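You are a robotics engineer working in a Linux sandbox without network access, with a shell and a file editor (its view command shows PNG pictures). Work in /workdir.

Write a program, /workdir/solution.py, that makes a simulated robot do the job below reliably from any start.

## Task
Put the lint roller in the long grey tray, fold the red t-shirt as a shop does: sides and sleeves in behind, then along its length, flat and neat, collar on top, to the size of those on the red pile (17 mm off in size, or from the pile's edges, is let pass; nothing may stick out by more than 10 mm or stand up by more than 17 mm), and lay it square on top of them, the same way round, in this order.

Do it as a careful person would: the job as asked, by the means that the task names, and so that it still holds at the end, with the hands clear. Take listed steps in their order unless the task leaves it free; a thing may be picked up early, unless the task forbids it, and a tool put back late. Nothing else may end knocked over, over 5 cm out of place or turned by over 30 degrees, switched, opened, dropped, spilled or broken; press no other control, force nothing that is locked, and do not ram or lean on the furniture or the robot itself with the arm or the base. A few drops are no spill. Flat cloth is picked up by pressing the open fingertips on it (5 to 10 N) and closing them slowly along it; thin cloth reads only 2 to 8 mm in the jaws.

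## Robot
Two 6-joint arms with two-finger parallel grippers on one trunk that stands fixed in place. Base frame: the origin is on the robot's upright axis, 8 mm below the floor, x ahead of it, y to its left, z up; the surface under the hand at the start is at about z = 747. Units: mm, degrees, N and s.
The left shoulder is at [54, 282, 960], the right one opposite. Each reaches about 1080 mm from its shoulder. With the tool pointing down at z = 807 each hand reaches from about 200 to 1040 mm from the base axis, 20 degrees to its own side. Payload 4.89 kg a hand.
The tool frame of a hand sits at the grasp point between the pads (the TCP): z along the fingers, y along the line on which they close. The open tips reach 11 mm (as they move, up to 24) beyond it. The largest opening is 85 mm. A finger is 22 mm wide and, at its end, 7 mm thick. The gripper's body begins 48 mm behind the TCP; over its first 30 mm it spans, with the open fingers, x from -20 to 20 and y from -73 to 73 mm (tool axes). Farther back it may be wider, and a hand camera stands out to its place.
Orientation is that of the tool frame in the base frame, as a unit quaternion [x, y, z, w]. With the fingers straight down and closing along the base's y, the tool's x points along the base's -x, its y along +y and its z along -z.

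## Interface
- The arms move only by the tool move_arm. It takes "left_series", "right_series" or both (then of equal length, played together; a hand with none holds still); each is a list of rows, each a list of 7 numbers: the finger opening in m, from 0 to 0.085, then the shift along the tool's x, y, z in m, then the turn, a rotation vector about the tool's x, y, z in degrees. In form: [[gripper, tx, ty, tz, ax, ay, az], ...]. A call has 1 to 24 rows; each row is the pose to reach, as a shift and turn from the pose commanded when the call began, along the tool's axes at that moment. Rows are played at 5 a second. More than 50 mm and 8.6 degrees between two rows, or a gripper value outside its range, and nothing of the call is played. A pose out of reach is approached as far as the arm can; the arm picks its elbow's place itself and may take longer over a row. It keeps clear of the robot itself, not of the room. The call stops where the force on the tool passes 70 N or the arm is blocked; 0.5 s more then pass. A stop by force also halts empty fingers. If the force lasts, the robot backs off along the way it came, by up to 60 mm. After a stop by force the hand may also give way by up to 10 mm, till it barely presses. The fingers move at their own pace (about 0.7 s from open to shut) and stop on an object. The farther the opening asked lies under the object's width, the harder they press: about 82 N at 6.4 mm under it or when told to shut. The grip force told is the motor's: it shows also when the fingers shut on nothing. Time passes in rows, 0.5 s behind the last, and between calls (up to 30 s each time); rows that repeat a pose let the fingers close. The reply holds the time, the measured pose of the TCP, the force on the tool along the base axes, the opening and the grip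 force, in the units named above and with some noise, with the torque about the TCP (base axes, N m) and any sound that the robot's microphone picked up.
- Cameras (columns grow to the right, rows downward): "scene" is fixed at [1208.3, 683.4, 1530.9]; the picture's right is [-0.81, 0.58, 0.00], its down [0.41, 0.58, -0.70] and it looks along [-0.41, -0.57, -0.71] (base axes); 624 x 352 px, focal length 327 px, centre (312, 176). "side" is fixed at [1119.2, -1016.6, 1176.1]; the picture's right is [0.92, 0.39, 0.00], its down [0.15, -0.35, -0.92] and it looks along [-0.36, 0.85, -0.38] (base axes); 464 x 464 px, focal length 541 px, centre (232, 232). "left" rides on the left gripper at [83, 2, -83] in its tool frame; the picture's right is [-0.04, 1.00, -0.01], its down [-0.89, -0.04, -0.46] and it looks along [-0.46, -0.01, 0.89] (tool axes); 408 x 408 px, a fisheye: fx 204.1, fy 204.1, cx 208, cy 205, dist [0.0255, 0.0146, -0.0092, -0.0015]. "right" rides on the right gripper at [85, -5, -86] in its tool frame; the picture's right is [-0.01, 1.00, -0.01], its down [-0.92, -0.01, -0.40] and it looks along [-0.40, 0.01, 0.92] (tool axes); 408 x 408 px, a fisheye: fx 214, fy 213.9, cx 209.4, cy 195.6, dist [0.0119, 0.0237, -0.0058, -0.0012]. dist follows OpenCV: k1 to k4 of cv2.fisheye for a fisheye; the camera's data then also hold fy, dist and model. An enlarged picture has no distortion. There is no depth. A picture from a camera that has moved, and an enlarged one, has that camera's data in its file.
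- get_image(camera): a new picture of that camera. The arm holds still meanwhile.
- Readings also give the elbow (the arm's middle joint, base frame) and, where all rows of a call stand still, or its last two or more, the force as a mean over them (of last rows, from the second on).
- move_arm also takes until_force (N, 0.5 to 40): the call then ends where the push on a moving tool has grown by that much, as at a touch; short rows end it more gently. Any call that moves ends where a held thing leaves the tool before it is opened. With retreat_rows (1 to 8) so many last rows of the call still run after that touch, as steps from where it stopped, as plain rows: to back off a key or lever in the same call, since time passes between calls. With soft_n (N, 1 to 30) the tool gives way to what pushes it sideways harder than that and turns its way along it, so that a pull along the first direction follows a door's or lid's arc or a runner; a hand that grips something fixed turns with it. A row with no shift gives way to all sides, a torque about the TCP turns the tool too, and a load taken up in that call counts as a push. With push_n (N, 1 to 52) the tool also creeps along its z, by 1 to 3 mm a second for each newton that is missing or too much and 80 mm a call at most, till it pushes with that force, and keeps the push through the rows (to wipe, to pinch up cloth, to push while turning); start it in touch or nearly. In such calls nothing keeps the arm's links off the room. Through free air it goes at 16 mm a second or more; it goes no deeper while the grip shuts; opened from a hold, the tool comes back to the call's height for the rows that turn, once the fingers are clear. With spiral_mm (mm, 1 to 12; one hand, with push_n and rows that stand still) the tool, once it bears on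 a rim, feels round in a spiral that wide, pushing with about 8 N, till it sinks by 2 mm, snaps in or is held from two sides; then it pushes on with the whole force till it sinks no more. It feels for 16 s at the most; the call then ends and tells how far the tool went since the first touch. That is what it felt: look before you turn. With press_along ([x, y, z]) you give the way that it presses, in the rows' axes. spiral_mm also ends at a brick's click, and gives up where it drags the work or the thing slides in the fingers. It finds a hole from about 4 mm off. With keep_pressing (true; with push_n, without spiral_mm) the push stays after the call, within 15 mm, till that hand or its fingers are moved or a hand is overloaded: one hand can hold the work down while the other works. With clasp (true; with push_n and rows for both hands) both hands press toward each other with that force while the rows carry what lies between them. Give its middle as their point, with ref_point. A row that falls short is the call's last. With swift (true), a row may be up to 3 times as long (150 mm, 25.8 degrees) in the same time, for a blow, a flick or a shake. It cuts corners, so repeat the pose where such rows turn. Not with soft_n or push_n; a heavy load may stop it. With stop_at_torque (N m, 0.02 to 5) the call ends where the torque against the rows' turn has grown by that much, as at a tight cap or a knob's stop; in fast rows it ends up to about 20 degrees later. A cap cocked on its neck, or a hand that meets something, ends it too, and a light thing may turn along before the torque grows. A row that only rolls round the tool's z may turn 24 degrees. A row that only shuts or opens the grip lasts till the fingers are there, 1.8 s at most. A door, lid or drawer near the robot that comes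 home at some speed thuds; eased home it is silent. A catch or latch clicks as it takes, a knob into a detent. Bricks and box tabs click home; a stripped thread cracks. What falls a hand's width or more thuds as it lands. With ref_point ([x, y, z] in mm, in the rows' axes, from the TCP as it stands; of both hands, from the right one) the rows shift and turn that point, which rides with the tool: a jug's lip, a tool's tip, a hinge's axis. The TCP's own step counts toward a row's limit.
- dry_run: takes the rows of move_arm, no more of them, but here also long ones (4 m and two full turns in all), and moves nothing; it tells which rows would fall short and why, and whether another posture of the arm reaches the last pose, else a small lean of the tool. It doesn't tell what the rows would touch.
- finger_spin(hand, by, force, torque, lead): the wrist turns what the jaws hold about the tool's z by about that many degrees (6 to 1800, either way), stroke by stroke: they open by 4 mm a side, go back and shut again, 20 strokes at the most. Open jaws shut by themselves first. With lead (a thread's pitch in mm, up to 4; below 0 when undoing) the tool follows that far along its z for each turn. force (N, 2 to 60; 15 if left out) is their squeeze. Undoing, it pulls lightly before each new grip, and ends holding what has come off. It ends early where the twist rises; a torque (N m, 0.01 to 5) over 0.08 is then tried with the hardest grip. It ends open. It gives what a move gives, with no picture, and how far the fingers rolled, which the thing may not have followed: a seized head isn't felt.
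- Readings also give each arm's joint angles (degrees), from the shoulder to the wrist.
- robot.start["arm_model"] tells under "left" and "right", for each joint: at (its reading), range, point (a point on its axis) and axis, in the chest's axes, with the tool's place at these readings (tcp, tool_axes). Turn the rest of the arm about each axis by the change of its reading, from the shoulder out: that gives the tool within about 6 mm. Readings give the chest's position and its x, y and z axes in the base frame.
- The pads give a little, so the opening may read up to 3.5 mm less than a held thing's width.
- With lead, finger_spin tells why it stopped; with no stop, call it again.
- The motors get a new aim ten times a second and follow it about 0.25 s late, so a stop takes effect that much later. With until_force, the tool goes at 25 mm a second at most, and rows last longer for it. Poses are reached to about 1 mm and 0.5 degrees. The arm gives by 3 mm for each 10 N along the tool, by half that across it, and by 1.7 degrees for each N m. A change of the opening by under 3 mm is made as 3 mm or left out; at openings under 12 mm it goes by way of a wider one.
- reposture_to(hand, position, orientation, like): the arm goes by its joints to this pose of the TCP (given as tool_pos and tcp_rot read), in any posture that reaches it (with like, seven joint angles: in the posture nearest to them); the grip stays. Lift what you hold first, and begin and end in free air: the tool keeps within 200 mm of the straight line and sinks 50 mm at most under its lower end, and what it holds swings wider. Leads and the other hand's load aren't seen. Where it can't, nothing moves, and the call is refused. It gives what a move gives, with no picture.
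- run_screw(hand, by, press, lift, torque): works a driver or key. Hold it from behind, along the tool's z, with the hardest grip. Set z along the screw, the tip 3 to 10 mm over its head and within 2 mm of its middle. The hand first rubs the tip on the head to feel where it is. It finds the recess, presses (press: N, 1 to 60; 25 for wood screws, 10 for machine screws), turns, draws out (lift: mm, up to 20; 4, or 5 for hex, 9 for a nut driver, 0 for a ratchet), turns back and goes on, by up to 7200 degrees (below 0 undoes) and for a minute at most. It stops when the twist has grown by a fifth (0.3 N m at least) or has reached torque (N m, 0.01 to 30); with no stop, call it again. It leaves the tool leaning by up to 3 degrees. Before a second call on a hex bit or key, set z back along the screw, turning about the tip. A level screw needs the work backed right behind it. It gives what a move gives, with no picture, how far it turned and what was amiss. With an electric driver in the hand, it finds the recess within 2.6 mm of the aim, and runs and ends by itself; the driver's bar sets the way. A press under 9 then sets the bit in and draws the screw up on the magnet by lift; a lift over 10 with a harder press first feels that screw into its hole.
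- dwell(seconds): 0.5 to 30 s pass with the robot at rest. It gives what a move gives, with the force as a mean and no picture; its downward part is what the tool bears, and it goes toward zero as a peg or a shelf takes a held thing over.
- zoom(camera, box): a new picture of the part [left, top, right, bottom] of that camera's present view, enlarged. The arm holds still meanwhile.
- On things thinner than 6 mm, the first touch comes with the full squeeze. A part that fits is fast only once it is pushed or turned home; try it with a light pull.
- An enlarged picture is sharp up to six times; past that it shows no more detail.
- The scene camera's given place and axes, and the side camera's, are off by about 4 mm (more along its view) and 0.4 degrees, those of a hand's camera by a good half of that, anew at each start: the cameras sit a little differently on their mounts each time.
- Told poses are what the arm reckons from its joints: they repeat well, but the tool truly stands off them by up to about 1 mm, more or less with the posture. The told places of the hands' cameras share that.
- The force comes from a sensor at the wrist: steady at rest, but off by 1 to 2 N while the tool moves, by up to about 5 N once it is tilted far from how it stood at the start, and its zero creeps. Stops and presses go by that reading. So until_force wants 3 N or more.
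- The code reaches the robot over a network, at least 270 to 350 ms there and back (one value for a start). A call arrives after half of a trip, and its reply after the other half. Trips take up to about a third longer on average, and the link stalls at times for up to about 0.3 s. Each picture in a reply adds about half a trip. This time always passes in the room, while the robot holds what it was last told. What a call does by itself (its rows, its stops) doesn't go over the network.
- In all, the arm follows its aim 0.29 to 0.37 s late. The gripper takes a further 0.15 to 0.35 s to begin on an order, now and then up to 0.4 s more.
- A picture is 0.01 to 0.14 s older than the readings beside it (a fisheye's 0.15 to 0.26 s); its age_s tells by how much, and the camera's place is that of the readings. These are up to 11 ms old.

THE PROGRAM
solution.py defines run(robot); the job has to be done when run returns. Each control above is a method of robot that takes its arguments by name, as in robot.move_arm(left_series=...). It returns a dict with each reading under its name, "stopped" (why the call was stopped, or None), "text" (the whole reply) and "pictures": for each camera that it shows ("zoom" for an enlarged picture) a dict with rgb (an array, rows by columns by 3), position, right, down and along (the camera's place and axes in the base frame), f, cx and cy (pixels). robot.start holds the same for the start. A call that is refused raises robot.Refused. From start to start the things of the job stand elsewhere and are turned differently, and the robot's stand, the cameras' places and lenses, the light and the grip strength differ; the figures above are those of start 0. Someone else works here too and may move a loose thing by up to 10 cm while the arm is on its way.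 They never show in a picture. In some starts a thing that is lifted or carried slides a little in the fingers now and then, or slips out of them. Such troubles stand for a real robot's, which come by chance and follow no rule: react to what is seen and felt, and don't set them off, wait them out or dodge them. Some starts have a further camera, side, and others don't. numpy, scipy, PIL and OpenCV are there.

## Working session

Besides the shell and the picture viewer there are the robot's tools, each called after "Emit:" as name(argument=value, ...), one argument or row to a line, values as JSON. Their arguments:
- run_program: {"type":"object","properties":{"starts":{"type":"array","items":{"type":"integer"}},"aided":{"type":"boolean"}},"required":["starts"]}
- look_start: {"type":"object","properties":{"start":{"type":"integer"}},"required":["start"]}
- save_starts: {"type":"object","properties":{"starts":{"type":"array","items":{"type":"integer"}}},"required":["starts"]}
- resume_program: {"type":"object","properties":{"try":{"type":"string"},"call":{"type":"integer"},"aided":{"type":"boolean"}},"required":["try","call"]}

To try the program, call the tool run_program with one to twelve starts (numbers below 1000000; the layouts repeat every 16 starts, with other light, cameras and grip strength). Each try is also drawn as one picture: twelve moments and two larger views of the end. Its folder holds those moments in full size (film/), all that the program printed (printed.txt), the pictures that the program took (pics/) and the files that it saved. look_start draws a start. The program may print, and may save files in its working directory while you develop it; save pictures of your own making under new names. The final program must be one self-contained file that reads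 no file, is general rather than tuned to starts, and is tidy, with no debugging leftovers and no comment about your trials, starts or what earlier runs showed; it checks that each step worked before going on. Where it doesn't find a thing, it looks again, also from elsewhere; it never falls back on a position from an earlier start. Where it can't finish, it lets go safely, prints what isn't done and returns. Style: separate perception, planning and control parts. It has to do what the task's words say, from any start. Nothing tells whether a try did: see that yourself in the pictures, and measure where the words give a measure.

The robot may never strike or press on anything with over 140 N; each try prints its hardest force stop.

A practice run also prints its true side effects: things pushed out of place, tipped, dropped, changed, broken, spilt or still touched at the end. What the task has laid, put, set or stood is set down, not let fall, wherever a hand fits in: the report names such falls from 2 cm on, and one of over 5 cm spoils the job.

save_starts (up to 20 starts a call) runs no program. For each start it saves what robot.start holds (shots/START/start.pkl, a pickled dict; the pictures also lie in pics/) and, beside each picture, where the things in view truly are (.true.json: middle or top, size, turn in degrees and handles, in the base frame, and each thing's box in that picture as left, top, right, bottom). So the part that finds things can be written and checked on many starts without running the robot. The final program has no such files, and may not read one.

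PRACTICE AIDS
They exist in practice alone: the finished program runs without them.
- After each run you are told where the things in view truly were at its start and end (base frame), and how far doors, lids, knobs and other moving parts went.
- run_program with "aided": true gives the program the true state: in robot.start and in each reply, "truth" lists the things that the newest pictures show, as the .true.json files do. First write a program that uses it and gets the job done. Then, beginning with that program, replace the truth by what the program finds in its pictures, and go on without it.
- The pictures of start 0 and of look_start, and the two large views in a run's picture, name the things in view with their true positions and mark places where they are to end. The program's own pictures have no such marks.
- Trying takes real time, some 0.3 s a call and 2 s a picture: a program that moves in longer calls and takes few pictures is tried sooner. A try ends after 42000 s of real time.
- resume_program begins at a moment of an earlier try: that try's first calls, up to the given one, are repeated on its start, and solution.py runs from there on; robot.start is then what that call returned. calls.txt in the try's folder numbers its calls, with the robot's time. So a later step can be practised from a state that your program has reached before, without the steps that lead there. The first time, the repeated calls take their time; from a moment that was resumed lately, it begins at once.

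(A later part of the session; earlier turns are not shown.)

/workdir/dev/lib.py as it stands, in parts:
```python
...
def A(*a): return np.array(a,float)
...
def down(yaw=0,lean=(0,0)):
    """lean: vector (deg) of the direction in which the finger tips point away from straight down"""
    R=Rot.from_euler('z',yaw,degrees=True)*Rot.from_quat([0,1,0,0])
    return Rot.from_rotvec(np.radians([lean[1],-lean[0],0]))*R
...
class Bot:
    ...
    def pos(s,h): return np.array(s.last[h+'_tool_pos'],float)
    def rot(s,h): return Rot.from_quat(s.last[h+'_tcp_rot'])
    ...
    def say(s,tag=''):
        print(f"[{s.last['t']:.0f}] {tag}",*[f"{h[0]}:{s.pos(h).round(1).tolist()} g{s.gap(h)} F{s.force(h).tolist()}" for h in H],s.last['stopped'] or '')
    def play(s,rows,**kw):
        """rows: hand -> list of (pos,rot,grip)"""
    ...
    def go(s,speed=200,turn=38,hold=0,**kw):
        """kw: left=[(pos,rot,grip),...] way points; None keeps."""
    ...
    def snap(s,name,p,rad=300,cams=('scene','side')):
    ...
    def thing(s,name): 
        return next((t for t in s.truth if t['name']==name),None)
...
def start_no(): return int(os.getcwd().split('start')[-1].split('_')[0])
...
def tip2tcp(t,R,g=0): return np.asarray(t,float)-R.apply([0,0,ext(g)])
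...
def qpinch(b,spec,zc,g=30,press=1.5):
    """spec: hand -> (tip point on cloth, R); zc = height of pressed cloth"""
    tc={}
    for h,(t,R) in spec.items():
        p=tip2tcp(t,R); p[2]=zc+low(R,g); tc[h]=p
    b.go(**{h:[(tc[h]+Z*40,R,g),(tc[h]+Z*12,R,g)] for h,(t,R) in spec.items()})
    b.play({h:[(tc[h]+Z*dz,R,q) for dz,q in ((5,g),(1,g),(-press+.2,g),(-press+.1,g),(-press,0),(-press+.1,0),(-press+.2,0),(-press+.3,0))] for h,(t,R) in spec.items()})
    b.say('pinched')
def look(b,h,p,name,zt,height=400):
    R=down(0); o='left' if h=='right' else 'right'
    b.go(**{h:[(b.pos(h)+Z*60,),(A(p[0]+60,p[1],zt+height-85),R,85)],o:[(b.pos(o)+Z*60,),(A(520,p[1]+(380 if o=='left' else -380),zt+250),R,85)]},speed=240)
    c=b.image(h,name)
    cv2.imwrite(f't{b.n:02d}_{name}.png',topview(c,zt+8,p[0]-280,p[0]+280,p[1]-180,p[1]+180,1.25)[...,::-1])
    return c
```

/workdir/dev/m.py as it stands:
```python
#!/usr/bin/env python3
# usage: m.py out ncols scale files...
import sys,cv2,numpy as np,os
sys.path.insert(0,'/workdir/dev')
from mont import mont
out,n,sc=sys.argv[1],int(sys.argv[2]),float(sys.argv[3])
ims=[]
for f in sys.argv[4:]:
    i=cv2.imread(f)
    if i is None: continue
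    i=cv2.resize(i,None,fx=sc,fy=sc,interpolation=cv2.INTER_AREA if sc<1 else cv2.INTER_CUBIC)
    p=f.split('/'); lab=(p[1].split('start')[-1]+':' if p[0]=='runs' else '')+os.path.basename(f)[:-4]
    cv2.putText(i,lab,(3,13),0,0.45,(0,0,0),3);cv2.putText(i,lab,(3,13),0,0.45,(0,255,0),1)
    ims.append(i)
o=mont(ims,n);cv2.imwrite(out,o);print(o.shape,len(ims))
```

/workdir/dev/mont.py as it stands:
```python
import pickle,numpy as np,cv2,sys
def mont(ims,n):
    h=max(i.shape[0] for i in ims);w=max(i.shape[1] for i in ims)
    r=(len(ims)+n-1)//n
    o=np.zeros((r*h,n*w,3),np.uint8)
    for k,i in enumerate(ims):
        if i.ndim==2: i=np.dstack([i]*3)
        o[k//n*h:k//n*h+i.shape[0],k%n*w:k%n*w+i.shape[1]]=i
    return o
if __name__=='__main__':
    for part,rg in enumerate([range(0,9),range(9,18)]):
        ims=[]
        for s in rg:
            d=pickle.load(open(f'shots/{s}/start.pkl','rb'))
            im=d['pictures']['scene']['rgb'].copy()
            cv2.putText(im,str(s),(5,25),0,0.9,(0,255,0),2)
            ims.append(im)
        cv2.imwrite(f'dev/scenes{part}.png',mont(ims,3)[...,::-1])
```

Emit:
run_program(
  starts=[2,18,34,50,66,82,98,114,130,146,162,178],
  aided=true,
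)

```text
start 2: the program ran to its end; ended at 34 s after 14 calls; force stops 0; side effects: none; picture: runs/005_start2/film.png
truly, at the start (base frame, mm): lint roller middle [849.0, 359.0, 757.0], turned 35.0 degrees; roller tray top [836.0, -448.0, 740.0], turned -103.0 degrees; red t-shirt middle [733.0, -27.0, 738.0], its own corners (two of the hem, then the upper outer ends) [[503.0, 142.0, 738.0], [500.0, -191.0, 738.0], [845.0, -281.0, 739.0], [850.0, 224.0, 739.0]], the middle of its top edge [936.0, -29.0, 737.0], 100% lying open; folded red t-shirt middle [559.0, -439.0, 788.0], turned -92.0 degrees; folded red t-shirt middle [561.0, -436.0, 767.0], turned -91.0 degrees; folded red t-shirt middle [567.0, -444.0, 746.0], turned -93.0 degrees; long grey tray middle [836.0, -448.0, 748.0], turned -103.0 degrees
truly, at the end (base frame, mm): lint roller middle [849.0, 359.0, 757.0], turned 35.0 degrees; roller tray top [836.0, -448.0, 740.0], turned -103.0 degrees; red t-shirt middle [732.0, 67.0, 743.0], its own corners (two of the hem, then the upper outer ends) [[503.0, 115.0, 737.0], [500.0, 36.0, 737.0], [836.0, 129.0, 737.0], [846.0, 23.0, 742.0]], the middle of its top edge [933.0, 57.0, 737.0], 55% lying open; folded red t-shirt middle [559.0, -439.0, 788.0], turned -92.0 degrees; folded red t-shirt middle [561.0, -436.0, 767.0], turned -91.0 degrees; folded red t-shirt middle [567.0, -444.0, 746.0], turned -93.0 degrees; long grey tray middle [836.0, -448.0, 748.0], turned -103.0 degrees
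rev own [[-2, -34, 121], [-5, 59, 3], [335, 152, 5], [347, -18, 35]] neck [430, -39, 89] top 187.0 corn [[335, 152], [-5, 59], [-1, -54], [444, -53]]
86.5 94
-100 0
end own [[0, 139, 1], [-2, 60, 1], [333, 156, 1], [344, 50, 6]] neck [430, 85, 1] top 26.0 corn [[420, 170], [1, 185], [0, -4], [428, 4]]
785.0619502067566

start 18: the program ran to its end; ended at 33 s after 14 calls; force stops 0; side effects: none; picture: runs/005_start18/film.png
truly, at the start (base frame, mm): lint roller middle [849.0, 359.0, 757.0], turned 35.0 degrees; roller tray top [836.0, -448.0, 740.0], turned -103.0 degrees; red t-shirt middle [733.0, -27.0, 738.0], its own corners (two of the hem, then the upper outer ends) [[503.0, 142.0, 738.0], [500.0, -191.0, 738.0], [845.0, -281.0, 739.0], [850.0, 224.0, 739.0]], the middle of its top edge [936.0, -29.0, 737.0], 100% lying open; folded red t-shirt middle [559.0, -439.0, 788.0], turned -92.0 degrees; folded red t-shirt middle [561.0, -436.0, 767.0], turned -91.0 degrees; folded red t-shirt middle [567.0, -444.0, 746.0], turned -93.0 degrees; long grey tray middle [836.0, -448.0, 748.0], turned -103.0 degrees
truly, at the end (base frame, mm): lint roller middle [849.0, 359.0, 757.0], turned 35.0 degrees; roller tray top [836.0, -448.0, 740.0], turned -103.0 degrees; red t-shirt middle [732.0, 63.0, 743.0], its own corners (two of the hem, then the upper outer ends) [[503.0, 108.0, 737.0], [499.0, 37.0, 737.0], [832.0, 133.0, 737.0], [846.0, 11.0, 741.0]], the middle of its top edge [933.0, 51.0, 737.0], 54% lying open; folded red t-shirt middle [559.0, -439.0, 788.0], turned -92.0 degrees; folded red t-shirt middle [561.0, -436.0, 767.0], turned -91.0 degrees; folded red t-shirt middle [567.0, -444.0, 746.0], turned -93.0 degrees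; long grey tray middle [836.0, -448.0, 748.0], turned -103.0 degrees
rev own [[-1, -39, 121], [-6, 55, 3], [330, 156, 4], [347, -19, 35]] neck [431, -38, 84] top 188.0 corn [[330, 156], [-6, 55], [1, -56], [445, -53]]
82.5 98
-80 0
end own [[0, 132, 1], [-3, 61, 1], [329, 160, 1], [344, 38, 5]] neck [430, 79, 1] top 25.0 corn [[417, 175], [2, 179], [-1, -7], [427, 1]]
772.4437441825867

start 34: the program ran to its end; ended at 33 s after 14 calls; force stops 0; side effects: none; picture: runs/005_start34/film.png
truly, at the start (base frame, mm): lint roller middle [849.0, 359.0, 757.0], turned 35.0 degrees; roller tray top [836.0, -448.0, 740.0], turned -103.0 degrees; red t-shirt middle [733.0, -27.0, 738.0], its own corners (two of the hem, then the upper outer ends) [[503.0, 142.0, 738.0], [500.0, -191.0, 738.0], [845.0, -281.0, 739.0], [850.0, 224.0, 739.0]], the middle of its top edge [936.0, -29.0, 737.0], 100% lying open; folded red t-shirt middle [559.0, -439.0, 788.0], turned -92.0 degrees; folded red t-shirt middle [561.0, -436.0, 767.0], turned -91.0 degrees; folded red t-shirt middle [567.0, -444.0, 746.0], turned -93.0 degrees; long grey tray middle [836.0, -448.0, 748.0], turned -103.0 degrees
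truly, at the end (base frame, mm): lint roller middle [849.0, 359.0, 757.0], turned 35.0 degrees; roller tray top [836.0, -448.0, 740.0], turned -103.0 degrees; red t-shirt middle [732.0, 61.0, 742.0], its own corners (two of the hem, then the upper outer ends) [[502.0, 111.0, 737.0], [498.0, 32.0, 737.0], [835.0, 130.0, 737.0], [845.0, 12.0, 741.0]], the middle of its top edge [932.0, 51.0, 737.0], 55% lying open; folded red t-shirt middle [559.0, -439.0, 788.0], turned -92.0 degrees; folded red t-shirt middle [561.0, -436.0, 767.0], turned -91.0 degrees; folded red t-shirt middle [567.0, -444.0, 746.0], turned -93.0 degrees; long grey tray middle [836.0, -448.0, 748.0], turned -103.0 degrees
rev own [[-1, -37, 122], [-5, 53, 3], [332, 156, 4], [347, -15, 34]] neck [429, -28, 96] top 187.0 corn [[332, 156], [-5, 53], [0, -55], [442, -39]]
80.5 98
-60 0
end own [[0, 135, 1], [-4, 56, 1], [332, 157, 1], [343, 39, 5]] neck [429, 79, 1] top 26.0 corn [[418, 172], [1, 181], [-1, -12], [428, -1]]
768.4948968887329

start 50: the program ran to its end; ended at 34 s after 14 calls; force stops 0; side effects: none; picture: runs/005_start50/film.png
truly, at the start (base frame, mm): lint roller middle [849.0, 359.0, 757.0], turned 35.0 degrees; roller tray top [836.0, -448.0, 740.0], turned -103.0 degrees; red t-shirt middle [733.0, -27.0, 738.0], its own corners (two of the hem, then the upper outer ends) [[503.0, 142.0, 738.0], [500.0, -191.0, 738.0], [845.0, -281.0, 739.0], [850.0, 224.0, 739.0]], the middle of its top edge [936.0, -29.0, 737.0], 100% lying open; folded red t-shirt middle [559.0, -439.0, 788.0], turned -92.0 degrees; folded red t-shirt middle [561.0, -436.0, 767.0], turned -91.0 degrees; folded red t-shirt middle [567.0, -444.0, 746.0], turned -93.0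 degrees
truly, at the end (base frame, mm): lint roller middle [849.0, 359.0, 757.0], turned 35.0 degrees; roller tray top [836.0, -448.0, 740.0], turned -103.0 degrees; red t-shirt middle [732.0, 66.0, 743.0], its own corners (two of the hem, then the upper outer ends) [[505.0, 117.0, 737.0], [498.0, 33.0, 737.0], [836.0, 129.0, 737.0], [848.0, 43.0, 741.0]], the middle of its top edge [933.0, 51.0, 737.0], 57% lying open; folded red t-shirt middle [559.0, -439.0, 788.0], turned -92.0 degrees; folded red t-shirt middle [561.0, -436.0, 767.0], turned -91.0 degrees; folded red t-shirt middle [567.0, -444.0, 746.0], turned -93.0 degrees; long grey tray middle [836.0, -448.0, 748.0], turned -103.0 degrees
rev own [[0, -35, 120], [-5, 56, 4], [332, 156, 5], [343, -5, 43]] neck [432, -40, 83] top 187.0 corn [[332, 156], [-5, 56], [0, -54], [448, -52]]
83.5 98
-45 0
end own [[2, 141, 1], [-4, 57, 1], [333, 156, 1], [345, 70, 5]] neck [430, 79, 1] top 29.0 corn [[419, 176], [1, 185], [-1, -8], [427, 0]]
1148.553227186203

start 66: the program ran to its end; ended at 33 s after 14 calls; force stops 0; side effects: none; picture: runs/005_start66/film.png
truly, at the start (base frame, mm): lint roller middle [849.0, 359.0, 757.0], turned 35.0 degrees; roller tray top [836.0, -448.0, 740.0], turned -103.0 degrees; red t-shirt middle [733.0, -27.0, 738.0], its own corners (two of the hem, then the upper outer ends) [[503.0, 142.0, 738.0], [500.0, -191.0, 738.0], [845.0, -281.0, 739.0], [850.0, 224.0, 739.0]], the middle of its top edge [936.0, -29.0, 737.0], 100% lying open; folded red t-shirt middle [559.0, -439.0, 788.0], turned -92.0 degrees; folded red t-shirt middle [561.0, -436.0, 767.0], turned -91.0 degrees; folded red t-shirt middle [567.0, -444.0, 746.0], turned -93.0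 degrees; long grey tray middle [836.0, -448.0, 748.0], turned -103.0 degrees; child shirts carton middle [1002.0, -601.0, 837.0], turned -96.0 degrees
truly, at the end (base frame, mm): lint roller middle [849.0, 359.0, 757.0], turned 35.0 degrees; roller tray top [836.0, -448.0, 740.0], turned -103.0 degrees; red t-shirt middle [733.0, 61.0, 742.0], its own corners (two of the hem, then the upper outer ends) [[503.0, 107.0, 737.0], [500.0, 35.0, 737.0], [833.0, 134.0, 737.0], [847.0, 10.0, 741.0]], the middle of its top edge [934.0, 50.0, 737.0], 53% lying open; folded red t-shirt middle [559.0, -439.0, 788.0], turned -92.0 degrees; folded red t-shirt middle [561.0, -436.0, 767.0], turned -91.0 degrees; folded red t-shirt middle [567.0, -444.0, 746.0], turned -93.0 degrees; long grey tray middle [836.0, -448.0, 748.0], turned -103.0 degrees
rev own [[-1, -38, 120], [-5, 53, 1], [332, 159, 3], [346, -17, 34]] neck [431, -38, 83] top 187.0 corn [[332, 159], [-5, 53], [0, -53], [446, -55]]
80.5 101
-100 25
end own [[0, 131, 1], [-2, 59, 1], [330, 161, 1], [345, 37, 5]] neck [431, 78, 1] top 24.0 corn [[418, 172], [3, 177], [0, -9], [434, 6]]
1295.245239496231

start 82: the program ran to its end; ended at 35 s after 14 calls; force stops 0; side effects: none; picture: runs/005_start82/film.png
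truly, at the start (base frame, mm): lint roller middle [849.0, 359.0, 757.0], turned 35.0 degrees; roller tray top [836.0, -448.0, 740.0], turned -103.0 degrees; red t-shirt middle [733.0, -27.0, 738.0], its own corners (two of the hem, then the upper outer ends) [[503.0, 142.0, 738.0], [500.0, -191.0, 738.0], [845.0, -281.0, 739.0], [850.0, 224.0, 739.0]], the middle of its top edge [936.0, -29.0, 737.0], 100% lying open; folded red t-shirt middle [559.0, -439.0, 788.0], turned -92.0 degrees; folded red t-shirt middle [561.0, -436.0, 767.0], turned -91.0 degrees; folded red t-shirt middle [567.0, -444.0, 746.0], turned -93.0 degrees; long grey tray middle [836.0, -448.0, 748.0], turned -103.0 degrees
truly, at the end (base frame, mm): lint roller middle [849.0, 359.0, 757.0], turned 35.0 degrees; roller tray top [836.0, -448.0, 740.0], turned -103.0 degrees; red t-shirt middle [732.0, 61.0, 743.0], its own corners (two of the hem, then the upper outer ends) [[504.0, 108.0, 737.0], [500.0, 35.0, 737.0], [836.0, 128.0, 737.0], [847.0, 16.0, 741.0]], the middle of its top edge [933.0, 49.0, 737.0], 55% lying open; folded red t-shirt middle [559.0, -439.0, 788.0], turned -92.0 degrees; folded red t-shirt middle [561.0, -436.0, 767.0], turned -91.0 degrees; folded red t-shirt middle [567.0, -444.0, 746.0], turned -93.0 degrees; long grey tray middle [836.0, -448.0, 748.0], turned -103.0 degrees
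rev own [[-1, -37, 122], [-4, 54, 1], [334, 154, 4], [348, -19, 33]] neck [430, -39, 88] top 188.0 corn [[334, 154], [-4, 54], [0, -55], [445, -55]]
81.5 96
-80 25
end own [[1, 132, 1], [-2, 59, 1], [333, 155, 1], [345, 43, 5]] neck [430, 77, 1] top 25.0 corn [[421, 163], [1, 178], [-1, -8], [427, -2]]
1211.6787457466125

start 98: the program ran to its end; ended at 33 s after 14 calls; force stops 0; side effects: none; picture: runs/005_start98/film.png
truly, at the start (base frame, mm): lint roller middle [849.0, 359.0, 757.0], turned 35.0 degrees; roller tray top [836.0, -448.0, 740.0], turned -103.0 degrees; red t-shirt middle [733.0, -27.0, 738.0], its own corners (two of the hem, then the upper outer ends) [[503.0, 142.0, 738.0], [500.0, -191.0, 738.0], [845.0, -281.0, 739.0], [850.0, 224.0, 739.0]], the middle of its top edge [936.0, -29.0, 737.0], 100% lying open; folded red t-shirt middle [559.0, -439.0, 788.0], turned -92.0 degrees; folded red t-shirt middle [561.0, -436.0, 767.0], turned -91.0 degrees; folded red t-shirt middle [567.0, -444.0, 746.0], turned -93.0 degrees
truly, at the end (base frame, mm): lint roller middle [849.0, 359.0, 757.0], turned 35.0 degrees; roller tray top [836.0, -448.0, 740.0], turned -103.0 degrees; red t-shirt middle [732.0, 63.0, 742.0], its own corners (two of the hem, then the upper outer ends) [[503.0, 110.0, 737.0], [500.0, 35.0, 737.0], [837.0, 127.0, 737.0], [845.0, 16.0, 741.0]], the middle of its top edge [933.0, 54.0, 737.0], 55% lying open; folded red t-shirt middle [559.0, -439.0, 788.0], turned -92.0 degrees; folded red t-shirt middle [561.0, -436.0, 767.0], turned -91.0 degrees; folded red t-shirt middle [567.0, -444.0, 746.0], turned -93.0 degrees; long grey tray middle [836.0, -448.0, 748.0], turned -103.0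 degrees
rev own [[-2, -36, 121], [-4, 56, 2], [335, 152, 5], [347, -18, 34]] neck [429, -31, 95] top 187.0 corn [[335, 152], [-4, 56], [0, -54], [442, -41]]
83.5 94
-60 25
end own [[0, 134, 1], [-2, 59, 1], [334, 154, 1], [343, 43, 5]] neck [430, 82, 1] top 24.0 corn [[419, 175], [1, 181], [0, -10], [429, 0]]
1366.4408667087555

start 114: the program ran to its end; ended at 34 s after 14 calls; force stops 0; side effects: none; picture: runs/005_start114/film.png
truly, at the start (base frame, mm): lint roller middle [849.0, 359.0, 757.0], turned 35.0 degrees; roller tray top [836.0, -448.0, 740.0], turned -103.0 degrees; red t-shirt middle [733.0, -27.0, 738.0], its own corners (two of the hem, then the upper outer ends) [[503.0, 142.0, 738.0], [500.0, -191.0, 738.0], [845.0, -281.0, 739.0], [850.0, 224.0, 739.0]], the middle of its top edge [936.0, -29.0, 737.0], 100% lying open; folded red t-shirt middle [559.0, -439.0, 788.0], turned -92.0 degrees; folded red t-shirt middle [561.0, -436.0, 767.0], turned -91.0 degrees; folded red t-shirt middle [567.0, -444.0, 746.0], turned -93.0 degrees
truly, at the end (base frame, mm): lint roller middle [849.0, 359.0, 757.0], turned 35.0 degrees; roller tray top [836.0, -448.0, 740.0], turned -103.0 degrees; red t-shirt middle [733.0, 63.0, 743.0], its own corners (two of the hem, then the upper outer ends) [[505.0, 108.0, 737.0], [501.0, 33.0, 737.0], [840.0, 124.0, 737.0], [845.0, 18.0, 741.0]], the middle of its top edge [935.0, 54.0, 737.0], 55% lying open; folded red t-shirt middle [559.0, -439.0, 788.0], turned -92.0 degrees; folded red t-shirt middle [561.0, -436.0, 767.0], turned -91.0 degrees; folded red t-shirt middle [567.0, -444.0, 746.0], turned -93.0 degrees; long grey tray middle [836.0, -448.0, 748.0], turned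 -103.0 degrees
rev own [[-2, -37, 122], [-3, 56, 4], [337, 150, 5], [346, -18, 33]] neck [431, -38, 93] top 188.0 corn [[337, 150], [-3, 56], [0, -55], [445, -50]]
83.5 92
-45 25
end own [[2, 132, 1], [-1, 57, 1], [337, 151, 1], [343, 45, 5]] neck [432, 82, 1] top 26.0 corn [[419, 175], [2, 179], [0, -8], [430, 1]]
1383.6306619644165

start 130: the program ran to its end; ended at 35 s after 14 calls; force stops 0; side effects: none; picture: runs/005_start130/film.png
truly, at the start (base frame, mm): lint roller middle [849.0, 359.0, 757.0], turned 35.0 degrees; roller tray top [836.0, -448.0, 740.0], turned -103.0 degrees; red t-shirt middle [733.0, -27.0, 738.0], its own corners (two of the hem, then the upper outer ends) [[503.0, 142.0, 738.0], [500.0, -191.0, 738.0], [845.0, -281.0, 739.0], [850.0, 224.0, 739.0]], the middle of its top edge [936.0, -29.0, 737.0], 100% lying open; folded red t-shirt middle [559.0, -439.0, 788.0], turned -92.0 degrees; folded red t-shirt middle [561.0, -436.0, 767.0], turned -91.0 degrees; folded red t-shirt middle [567.0, -444.0, 746.0], turned -93.0 degrees
truly, at the end (base frame, mm): lint roller middle [849.0, 359.0, 757.0], turned 35.0 degrees; roller tray top [836.0, -448.0, 740.0], turned -103.0 degrees; red t-shirt middle [732.0, 59.0, 743.0], its own corners (two of the hem, then the upper outer ends) [[504.0, 100.0, 737.0], [499.0, 34.0, 737.0], [835.0, 129.0, 737.0], [849.0, 10.0, 741.0]], the middle of its top edge [933.0, 48.0, 737.0], 54% lying open; folded red t-shirt middle [559.0, -439.0, 788.0], turned -92.0 degrees; folded red t-shirt middle [561.0, -436.0, 767.0], turned -91.0 degrees; folded red t-shirt middle [567.0, -444.0, 746.0], turned -93.0 degrees; long grey tray middle [836.0, -448.0, 748.0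], turned -103.0 degrees
rev own [[-2, -37, 120], [-5, 53, 2], [333, 155, 4], [347, -17, 36]] neck [430, -37, 89] top 187.0 corn [[333, 155], [-5, 53], [-1, -54], [445, -50]]
80.5 97
-100 45
end own [[1, 124, 1], [-3, 58, 1], [332, 156, 1], [347, 37, 5]] neck [430, 76, 1] top 24.0 corn [[421, 162], [1, 172], [-1, -9], [427, -2]]
1292.0448114871979

start 146: the program ran to its end; ended at 33 s after 14 calls; force stops 0; side effects: none; picture: runs/005_start146/film.png
truly, at the start (base frame, mm): lint roller middle [849.0, 359.0, 757.0], turned 35.0 degrees; roller tray top [836.0, -448.0, 740.0], turned -103.0 degrees; red t-shirt middle [733.0, -27.0, 738.0], its own corners (two of the hem, then the upper outer ends) [[503.0, 142.0, 738.0], [500.0, -191.0, 738.0], [845.0, -281.0, 739.0], [850.0, 224.0, 739.0]], the middle of its top edge [936.0, -29.0, 737.0], 100% lying open; folded red t-shirt middle [559.0, -439.0, 788.0], turned -92.0 degrees; folded red t-shirt middle [561.0, -436.0, 767.0], turned -91.0 degrees; folded red t-shirt middle [567.0, -444.0, 746.0], turned -93.0 degrees; child shirts carton middle [1077.0, 336.0, 837.0], turned -93.0 degrees; long grey tray middle [836.0, -448.0, 748.0], turned -103.0 degrees
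truly, at the end (base frame, mm): lint roller middle [849.0, 359.0, 757.0], turned 35.0 degrees; roller tray top [836.0, -448.0, 740.0], turned -103.0 degrees; red t-shirt middle [731.0, 61.0, 743.0], its own corners (two of the hem, then the upper outer ends) [[503.0, 105.0, 737.0], [496.0, 32.0, 737.0], [832.0, 131.0, 737.0], [845.0, 10.0, 742.0]], the middle of its top edge [934.0, 46.0, 737.0], 54% lying open; folded red t-shirt middle [559.0, -439.0, 788.0], turned -92.0 degrees; folded red t-shirt middle [561.0, -436.0, 767.0], turned -91.0 degrees; folded red t-shirt middle [567.0, -444.0, 746.0], turned -93.0 degrees; long grey tray middle [836.0, -448.0, 748.0], turned -103.0 degrees
rev own [[-2, -34, 123], [-6, 55, 5], [330, 157, 5], [345, -13, 34]] neck [431, -38, 83] top 187.0 corn [[330, 157], [-6, 55], [0, -56], [445, -53]]
82.5 99
-80 45
end own [[0, 129, 1], [-6, 56, 1], [329, 158, 1], [343, 37, 6]] neck [431, 74, 1] top 26.0 corn [[419, 171], [2, 176], [-2, -9], [432, 2]]
794.0183448791504

start 162: the program ran to its end; ended at 30 s after 14 calls; force stops 0; side effects: child tee is still touched; picture: runs/005_start162/film.png
truly, at the start (base frame, mm): lint roller middle [849.0, 359.0, 757.0], turned 35.0 degrees; roller tray top [836.0, -448.0, 740.0], turned -103.0 degrees; red t-shirt middle [733.0, -27.0, 738.0], its own corners (two of the hem, then the upper outer ends) [[503.0, 142.0, 738.0], [500.0, -191.0, 738.0], [845.0, -281.0, 739.0], [850.0, 224.0, 739.0]], the middle of its top edge [936.0, -29.0, 737.0], 100% lying open; folded red t-shirt middle [559.0, -439.0, 788.0], turned -92.0 degrees; folded red t-shirt middle [561.0, -436.0, 767.0], turned -91.0 degrees; folded red t-shirt middle [567.0, -444.0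, 746.0], turned -93.0 degrees; long grey tray middle [836.0, -448.0, 748.0], turned -103.0 degrees
truly, at the end (base frame, mm): lint roller middle [849.0, 359.0, 757.0], turned 35.0 degrees; roller tray top [836.0, -448.0, 740.0], turned -103.0 degrees; red t-shirt middle [731.0, 55.0, 742.0], its own corners (two of the hem, then the upper outer ends) [[504.0, 96.0, 737.0], [497.0, 24.0, 737.0], [833.0, 132.0, 737.0], [845.0, 1.0, 741.0]], the middle of its top edge [932.0, 37.0, 737.0], 53% lying open; child shirts carton middle [1077.0, 336.0, 837.0], turned -93.0 degrees
rev own [[-1, -36, 122], [-6, 45, 1], [331, 159, 2], [347, -19, 35]] neck [430, -37, 83] top 188.0 corn [[331, 159], [-6, 51], [0, -53], [445, -52]]
72.5 101
-60 45
end own [[1, 120, 1], [-4, 48, 1], [330, 159, 1], [343, 28, 5]] neck [429, 65, 1] top 24.0 corn [[419, 161], [1, 167], [1, -16], [429, -5]]
1284.8011057376862

start 178: the program ran to its end; ended at 35 s after 14 calls; force stops 0; side effects: none; picture: runs/005_start178/film.png
truly, at the start (base frame, mm): lint roller middle [849.0, 359.0, 757.0], turned 35.0 degrees; roller tray top [836.0, -448.0, 740.0], turned -103.0 degrees; red t-shirt middle [733.0, -27.0, 738.0], its own corners (two of the hem, then the upper outer ends) [[503.0, 142.0, 738.0], [500.0, -191.0, 738.0], [845.0, -281.0, 739.0], [850.0, 224.0, 739.0]], the middle of its top edge [936.0, -29.0, 737.0], 100% lying open; folded red t-shirt middle [559.0, -439.0, 788.0], turned -92.0 degrees; folded red t-shirt middle [561.0, -436.0, 767.0], turned -91.0 degrees; folded red t-shirt middle [567.0, -444.0, 746.0], turned -93.0 degrees; long grey tray middle [836.0, -448.0, 748.0], turned -103.0 degrees; child shirts carton middle [1002.0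, -601.0, 837.0], turned -96.0 degrees
truly, at the end (base frame, mm): lint roller middle [849.0, 359.0, 757.0], turned 35.0 degrees; roller tray top [836.0, -448.0, 740.0], turned -103.0 degrees; red t-shirt middle [730.0, 57.0, 743.0], its own corners (two of the hem, then the upper outer ends) [[503.0, 100.0, 737.0], [495.0, 29.0, 737.0], [828.0, 131.0, 737.0], [846.0, 10.0, 741.0]], the middle of its top edge [932.0, 40.0, 737.0], 54% lying open; folded red t-shirt middle [559.0, -439.0, 788.0], turned -92.0 degrees; folded red t-shirt middle [561.0, -436.0, 767.0], turned -91.0 degrees; folded red t-shirt middle [567.0, -444.0, 746.0], turned -93.0 degrees; long grey tray middle [836.0, -448.0, 748.0], turned -103.0 degrees
rev own [[-2, -36, 122], [-8, 50, 3], [326, 157, 4], [344, -13, 34]] neck [430, -37, 82] top 188.0 corn [[326, 157], [-8, 50], [0, -57], [445, -53]]
77.5 99
-45 45
end own [[0, 124, 1], [-6, 53, 1], [325, 158, 1], [344, 37, 5]] neck [429, 68, 1] top 25.0 corn [[421, 166], [1, 171], [-3, -14], [430, -2]]
859.8183720111847
```

```bash
cd /workdir; dev/m.py dev/a.png 6 1 runs/005_start{2,18,50,66,130,146}/t0*.png; dev/m.py dev/b.png 4 0.9 runs/005_start{2,18,66,146}/v06*.png runs/005_start18/v0[1-4]*.png
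```

```text
(448, 1728, 3) 6
(836, 1672, 3) 8
```

View /workdir/dev/a.png

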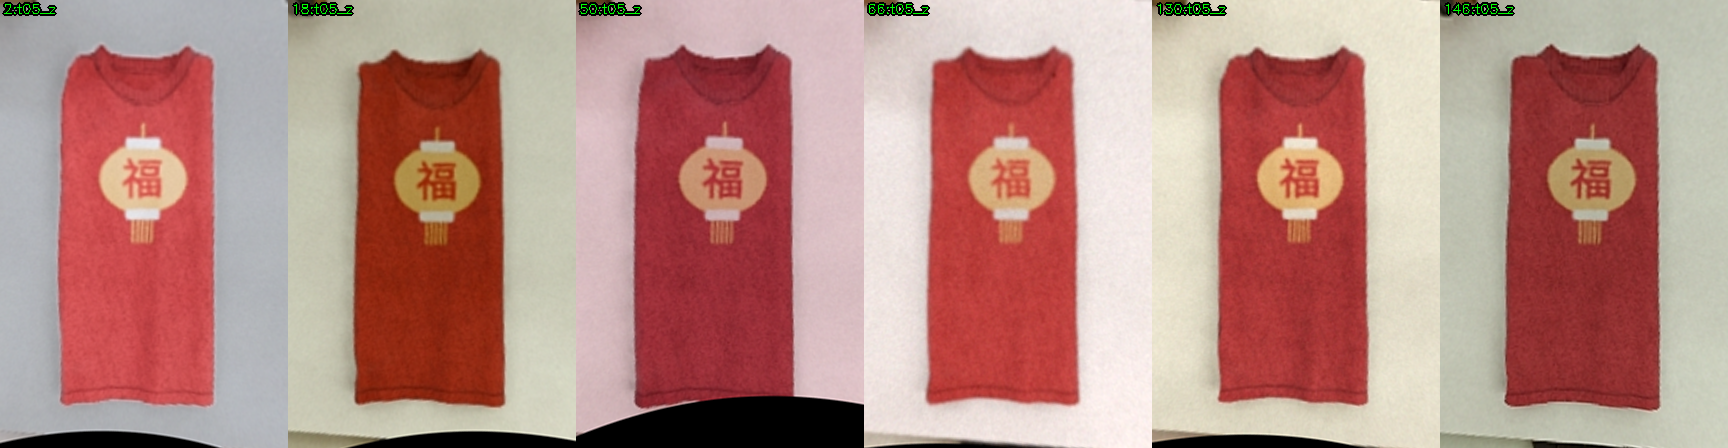

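View /workdir/dev/b.png

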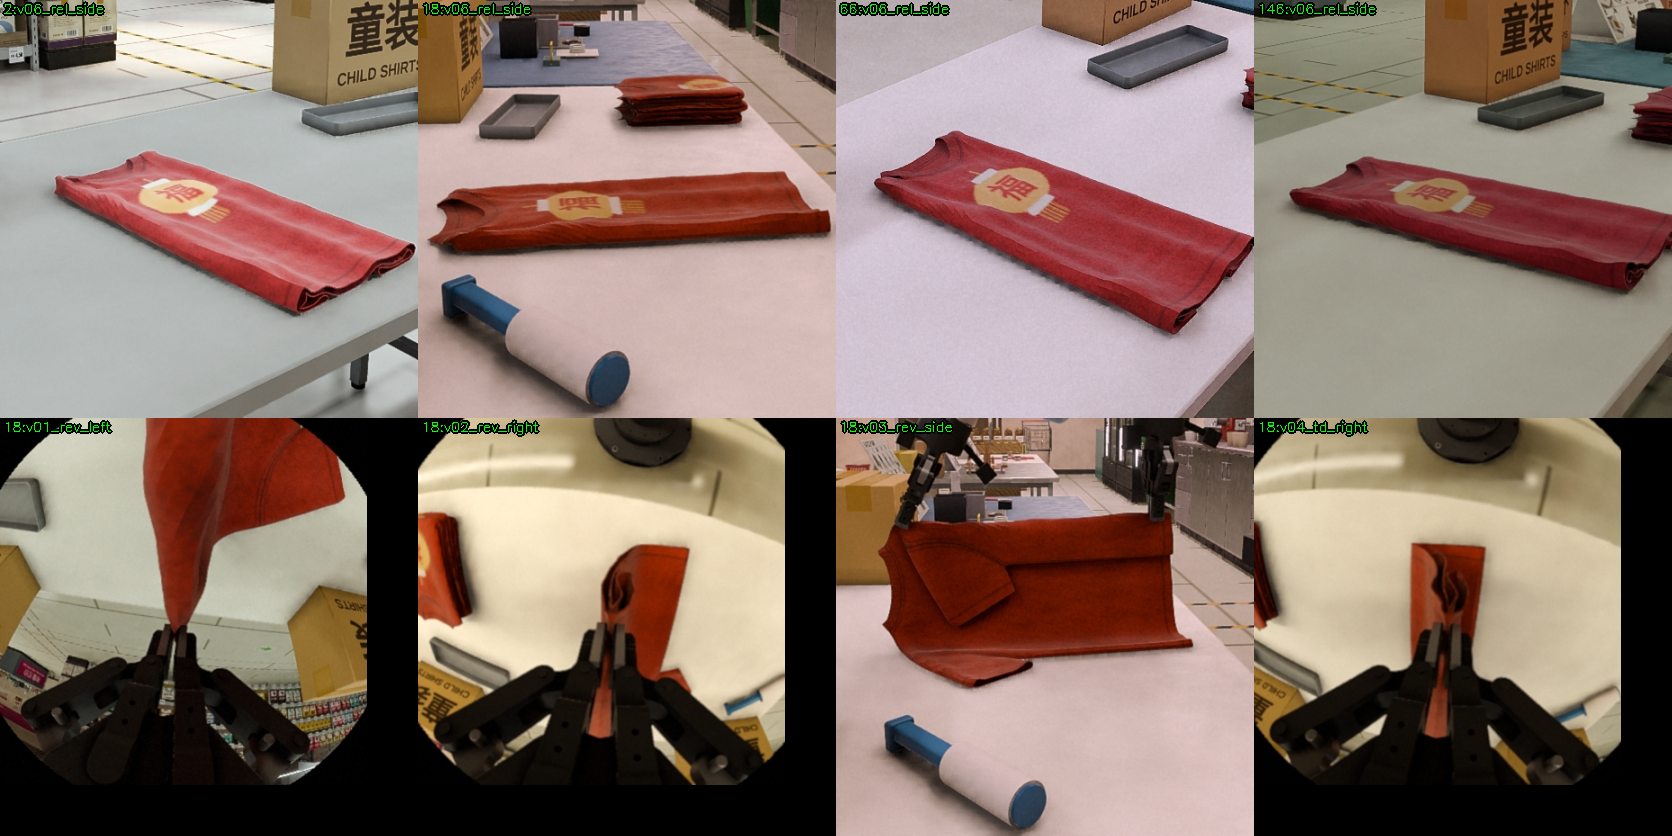

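```bash
cd /workdir && cp solution.py dev/exp_z.py
cat >> dev/lib.py <<'E'
import builtins
def print(*a):
    with open('log.txt','a') as f: builtins.print(*a,file=f)
E
cat > solution.py <<'E'
import sys; sys.path.insert(0,'/workdir/dev')
from lib import *
def run(robot):
    b=Bot(robot); t0=time.time(); N=start_no()
    zt=736; u=A(1,-0.009,0); v=A(0.009,1,0); O=A(501.5,-24.5,738)
    P=lambda a,c,z=0:O+u*a+v*c+Z*z
    def rep(tag):
        s=b.thing('red t-shirt'); f=lambda q:[int((A(*q)-O)@u),int((A(*q)-O)@v),int(q[2]-zt)]
        print(tag,'own',[f(q) for q in s['own_corners']],'neck',f(s['neck']),'top',s['top_z']-zt,'corn',[f(q)[:2] for q in s['corners']])
        return np.array([f(q) for q in s['own_corners']])
    c0=86
    hw,g={18:(70,40),66:(52,50),82:(60,30)}[N]
    R={'left':down(-90,-v[:2]*15),'right':down(90,v[:2]*15)}; S={'left':1,'right':-1}
    b.go(**{h:(P(210,c0+S[h]*(hw+40),120),R[h],g) for h in H})
    qpinch(b,{h:(P(210,c0+S[h]*hw),R[h]) for h in H},zt+5,g=g,press=2)
    def path(pts,**kw):
        T=lambda t:Rot.from_rotvec(-v*np.radians(t))
        b.go(**{h:[(tip2tcp(P(a,c0+S[h]*hw,z),T(t)*R[h]),T(t)*R[h]) for a,z,t in pts] for h in H},**kw); b.say('path')
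    path([(210,60,0),(250,180,0),(320,240,0)],speed=150)
    b.snap('up',P(320,c0,130),200); rep('up')
    path([(270,215,0),(200,165,0),(130,95,10),(90,45,20),(75,15,30)],speed=120)
    b.snap('down',P(180,c0,30),180,('side',)); rep('down')
    b.play({h:[(b.pos(h)-b.rot(h).apply([0,0,z]),b.rot(h),30) for z in (.1,.2,.3,.4,3,10,30)] for h in H})
    b.go(**{h:(b.pos(h)+Z*60+v*S[h]*60,) for h in H})
    look(b,'left',P(190,c0),'z',zt+15,350); b.snap('rel',P(190,c0,10),150)
    rep('end'); print(time.time()-t0)
E
```

```text
(no output)
```

Emit:
resume_program(
  try="005_start18",
  call=14,
  aided=true,
)

```text
start 18: the program ran to its end; ended at 69 s after 16 calls; force stops 0; side effects: none; picture: runs/006_start18/film.png
truly, at the start (base frame, mm): lint roller middle [849.0, 359.0, 757.0], turned 35.0 degrees; roller tray top [836.0, -448.0, 740.0], turned -103.0 degrees; red t-shirt middle [733.0, -27.0, 738.0], its own corners (two of the hem, then the upper outer ends) [[503.0, 142.0, 738.0], [500.0, -191.0, 738.0], [845.0, -281.0, 739.0], [850.0, 224.0, 739.0]], the middle of its top edge [936.0, -29.0, 737.0], 100% lying open; folded red t-shirt middle [559.0, -439.0, 788.0], turned -92.0 degrees; folded red t-shirt middle [561.0, -436.0, 767.0], turned -91.0 degrees; folded red t-shirt middle [567.0, -444.0, 746.0], turned -93.0 degrees; long grey tray middle [836.0, -448.0, 748.0], turned -103.0 degrees
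truly, at the end (base frame, mm): lint roller middle [849.0, 359.0, 757.0], turned 35.0 degrees; roller tray top [836.0, -448.0, 740.0], turned -103.0 degrees; red t-shirt middle [649.0, 62.0, 750.0], its own corners (two of the hem, then the upper outer ends) [[719.0, 153.0, 753.0], [723.0, -9.0, 739.0], [667.0, 91.0, 741.0], [732.0, 57.0, 737.0]], the middle of its top edge [780.0, 46.0, 737.0], 32% lying open; folded red t-shirt middle [559.0, -439.0, 788.0], turned -92.0 degrees; folded red t-shirt middle [561.0, -436.0, 767.0], turned -91.0 degrees; folded red t-shirt middle [567.0, -444.0, 746.0], turned -93.0 degrees; long grey tray middle [836.0, -448.0, 748.0], turned -103.0 degrees
```

Emit:
resume_program(
  try="005_start66",
  call=14,
  aided=true,
)

```text
start 66: the program ran to its end; ended at 68 s after 16 calls; force stops 0; side effects: none; picture: runs/007_start66/film.png
truly, at the start (base frame, mm): lint roller middle [849.0, 359.0, 757.0], turned 35.0 degrees; roller tray top [836.0, -448.0, 740.0], turned -103.0 degrees; red t-shirt middle [733.0, -27.0, 738.0], its own corners (two of the hem, then the upper outer ends) [[503.0, 142.0, 738.0], [500.0, -191.0, 738.0], [845.0, -281.0, 739.0], [850.0, 224.0, 739.0]], the middle of its top edge [936.0, -29.0, 737.0], 100% lying open; folded red t-shirt middle [559.0, -439.0, 788.0], turned -92.0 degrees; folded red t-shirt middle [561.0, -436.0, 767.0], turned -91.0 degrees; folded red t-shirt middle [567.0, -444.0, 746.0], turned -93.0 degrees; long grey tray middle [836.0, -448.0, 748.0], turned -103.0 degrees; child shirts carton middle [1002.0, -601.0, 837.0], turned -96.0 degrees
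truly, at the end (base frame, mm): lint roller middle [849.0, 359.0, 757.0], turned 35.0 degrees; roller tray top [836.0, -448.0, 740.0], turned -103.0 degrees; red t-shirt middle [653.0, 57.0, 750.0], its own corners (two of the hem, then the upper outer ends) [[732.0, 111.0, 739.0], [724.0, 13.0, 741.0], [699.0, 93.0, 742.0], [710.0, 30.0, 756.0]], the middle of its top edge [774.0, 42.0, 737.0], 29% lying open; folded red t-shirt middle [559.0, -439.0, 788.0], turned -92.0 degrees; folded red t-shirt middle [561.0, -436.0, 767.0], turned -91.0 degrees; folded red t-shirt middle [567.0, -444.0, 746.0], turned -93.0 degrees; long grey tray middle [836.0, -448.0, 748.0], turned -103.0 degrees
```

```bash
cd /workdir; ls -d runs/00[6-9]*; for d in runs/00[67]*; do cat $d/log.txt; ls -l --time-style=full-iso $d/v01*.png | awk '{print $7,$9}'; done;  dev/m.py dev/a.png 4 0.8 runs/00[67]*/v0[1256]*.png
```

```text
runs/006_start18
runs/007_start66
[48] pinched l:[713.1, 135.9, 766.3] g6.4 F[-0.6, 0.5, 6.9] r:[712.3, -16.0, 765.9] g4.8 F[-0.4, 1.4, 6.5] 
[51] path l:[822.5, 134.8, 998.1] g6.0 F[0.6, 0.2, -0.1] r:[822.0, -16.6, 997.8] g4.8 F[-1.0, 0.5, -0.1] 
up own [[309, 154, 41], [315, 30, 36], [295, 115, 103], [340, 84, 80]] neck [352, 72, 36] top 255.0 corn [[373, 173], [284, 188], [269, 1], [359, -6]]
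[58] path l:[567.1, 137.8, 773.7] g4.8 F[0.9, -1.1, 5.5] r:[565.4, -15.9, 773.4] g4.4 F[0.3, 0.2, 2.4] 
down own [[216, 179, 18], [221, 17, 4], [164, 116, 5], [229, 83, 1]] neck [277, 72, 1] top 38.0 corn [[251, 194], [62, 178], [69, -7], [274, -8]]
end own [[215, 179, 17], [221, 17, 3], [164, 116, 5], [229, 83, 1]] neck [277, 73, 1] top 44.0 corn [[252, 194], [49, 172], [64, -5], [275, -8]]
618.446441411972
22:41:05.541644483 runs/006_start18/v01_up_scene.png
[47] pinched l:[713.4, 117.6, 765.9] g6.6 F[-0.7, 1.4, 10.0] r:[712.6, 0.9, 766.2] g6.2 F[-0.6, 1.5, 6.8] 
[50] path l:[823.0, 116.3, 996.1] g6.6 F[0.1, 0.4, 0.2] r:[820.4, 1.4, 996.0] g5.9 F[-0.8, 0.5, -1.7] 
up own [[311, 138, 48], [310, 49, 41], [318, 126, 89], [332, 56, 98]] neck [353, 71, 35] top 257.0 corn [[286, 173], [264, 12], [368, -8], [356, 169]]
[57] path l:[566.1, 119.5, 773.9] g6.2 F[2.7, 0.4, 3.3] r:[566.7, 3.0, 773.1] g5.9 F[-0.4, 0.3, -1.0] 
down own [[229, 137, 4], [222, 39, 6], [196, 119, 6], [207, 56, 21]] neck [270, 67, 1] top 37.0 corn [[254, 177], [65, 176], [63, 0], [260, -20]]
end own [[229, 137, 3], [222, 39, 5], [196, 119, 6], [208, 56, 20]] neck [271, 68, 1] top 37.0 corn [[254, 177], [63, 177], [60, -2], [261, -20]]
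496.98586106300354
23:05:57.463133784 runs/007_start66/v01_up_scene.png
(742, 1996, 3) 8
```

View /workdir/dev/a.png

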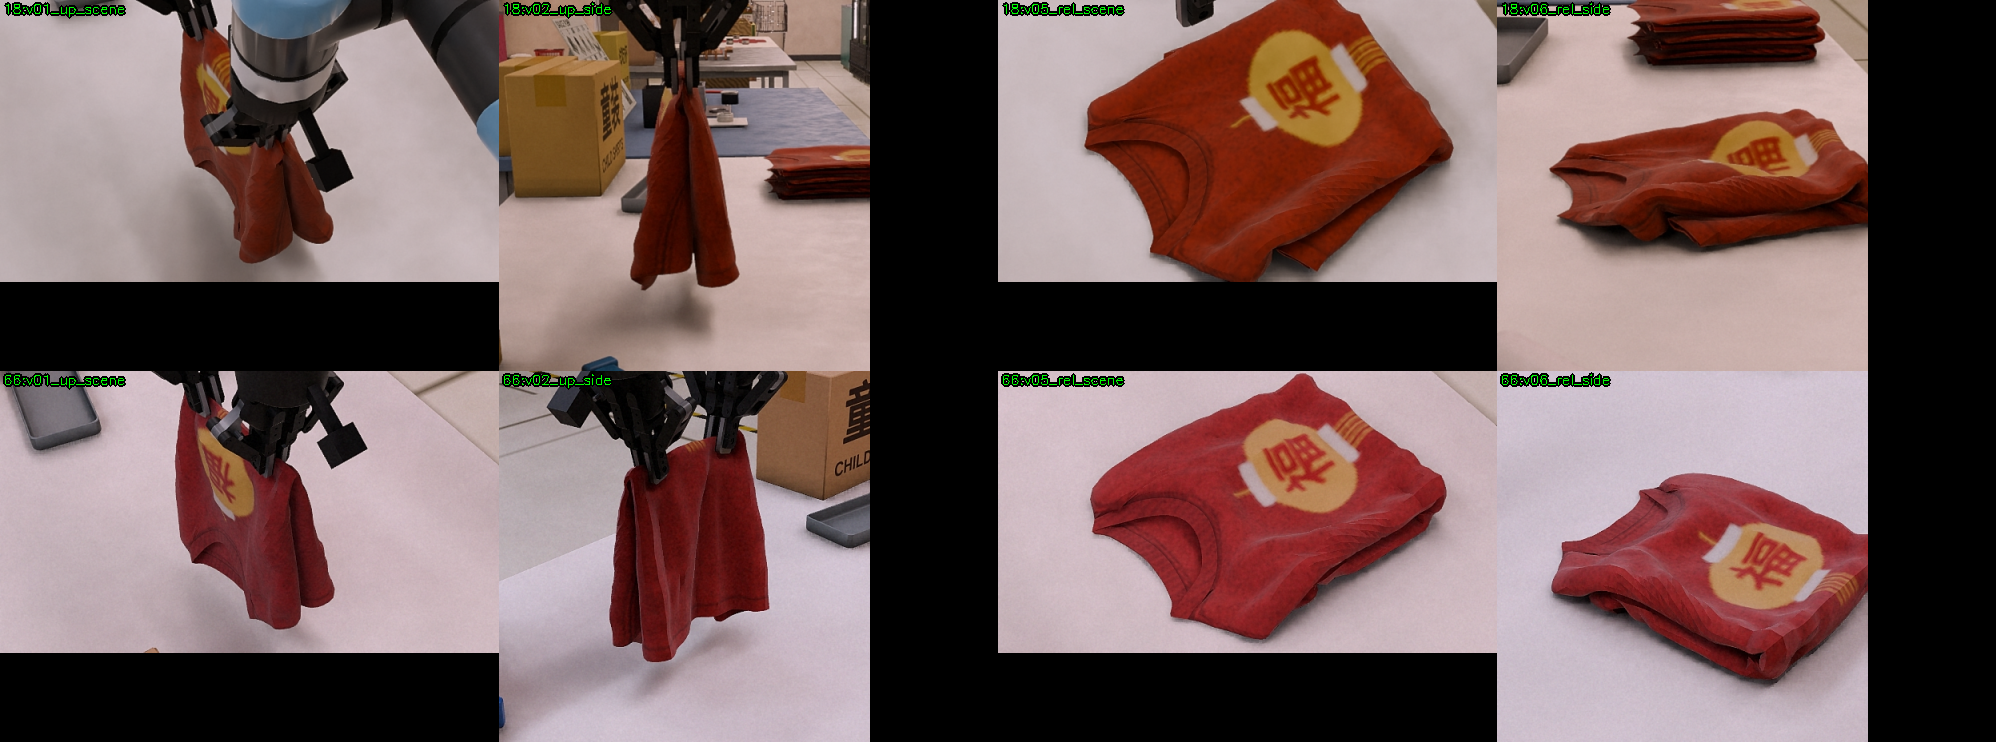

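```bash
cd /workdir
ls -l --time-style=full-iso runs/007_start66/*.png runs/007_start66/solution.py runs/007_start66/pics/*.png| awk '{print substr($7,1,8),$9}' | sort | grep -v v0; tail -17 runs/007_start66/calls.txt | tr '\n' ';'; echo; ls -l --time-style=full-iso runs/005_start18/solution.py runs/005_start18/pics/*.png| awk '{print substr($7,1,8),$9}' | sort; cat runs/005_start18/calls.txt | tr '\n' ';'; dev/m.py dev/a.png 4 1 runs/00[67]*/t0*.png runs/004_start34/v04*.png
```

```text
00:00:00 runs/007_start66/film.png
00:00:00 runs/007_start66/pics/019_zoom.png
00:00:00 runs/007_start66/pics/026_scene.png
00:00:00 runs/007_start66/pics/027_zoom.png
00:00:00 runs/007_start66/pics/028_side.png
00:00:00 runs/007_start66/pics/029_zoom.png
00:00:00 runs/007_start66/pics/032_zoom.png
00:00:00 runs/007_start66/pics/037_left.png
00:00:00 runs/007_start66/pics/038_zoom.png
00:00:00 runs/007_start66/pics/040_zoom.png
22:47:11 runs/007_start66/solution.py
23:09:57 runs/007_start66/t04_z.png
14 32.9 s zoom;15 37.4 s move_arm;16 39.1 s move_arm;17 46.6 s move_arm;18 49.8 s move_arm;19 50.1 s get_image;20 50.6 s zoom;21 51.1 s get_image;22 51.7 s zoom;23 57.0 s move_arm;24 57.5 s zoom;25 60.8 s move_arm;26 62.5 s move_arm;27 66.5 s move_arm;28 66.9 s get_image;29 67.5 s zoom;30 68.0 s zoom;
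00:00:00 runs/005_start18/pics/000_left.png
00:00:00 runs/005_start18/pics/000_right.png
00:00:00 runs/005_start18/pics/000_scene.png
00:00:00 runs/005_start18/pics/000_side.png
00:00:00 runs/005_start18/pics/007_left.png
00:00:00 runs/005_start18/pics/008_right.png
00:00:00 runs/005_start18/pics/009_zoom.png
00:00:00 runs/005_start18/pics/011_right.png
00:00:00 runs/005_start18/pics/017_left.png
00:00:00 runs/005_start18/pics/018_zoom.png
22:02:13 runs/005_start18/solution.py
1 3.5 s move_arm;2 11.1 s move_arm;3 14.6 s move_arm;4 18.3 s move_arm;5 18.6 s get_image;6 19.1 s get_image;7 19.7 s zoom;8 21.7 s move_arm;9 22.1 s get_image;10 25.4 s move_arm;11 28.5 s move_arm;12 32.0 s move_arm;13 32.4 s get_image;14 32.9 s zoom;(464, 1856, 3) 3
```

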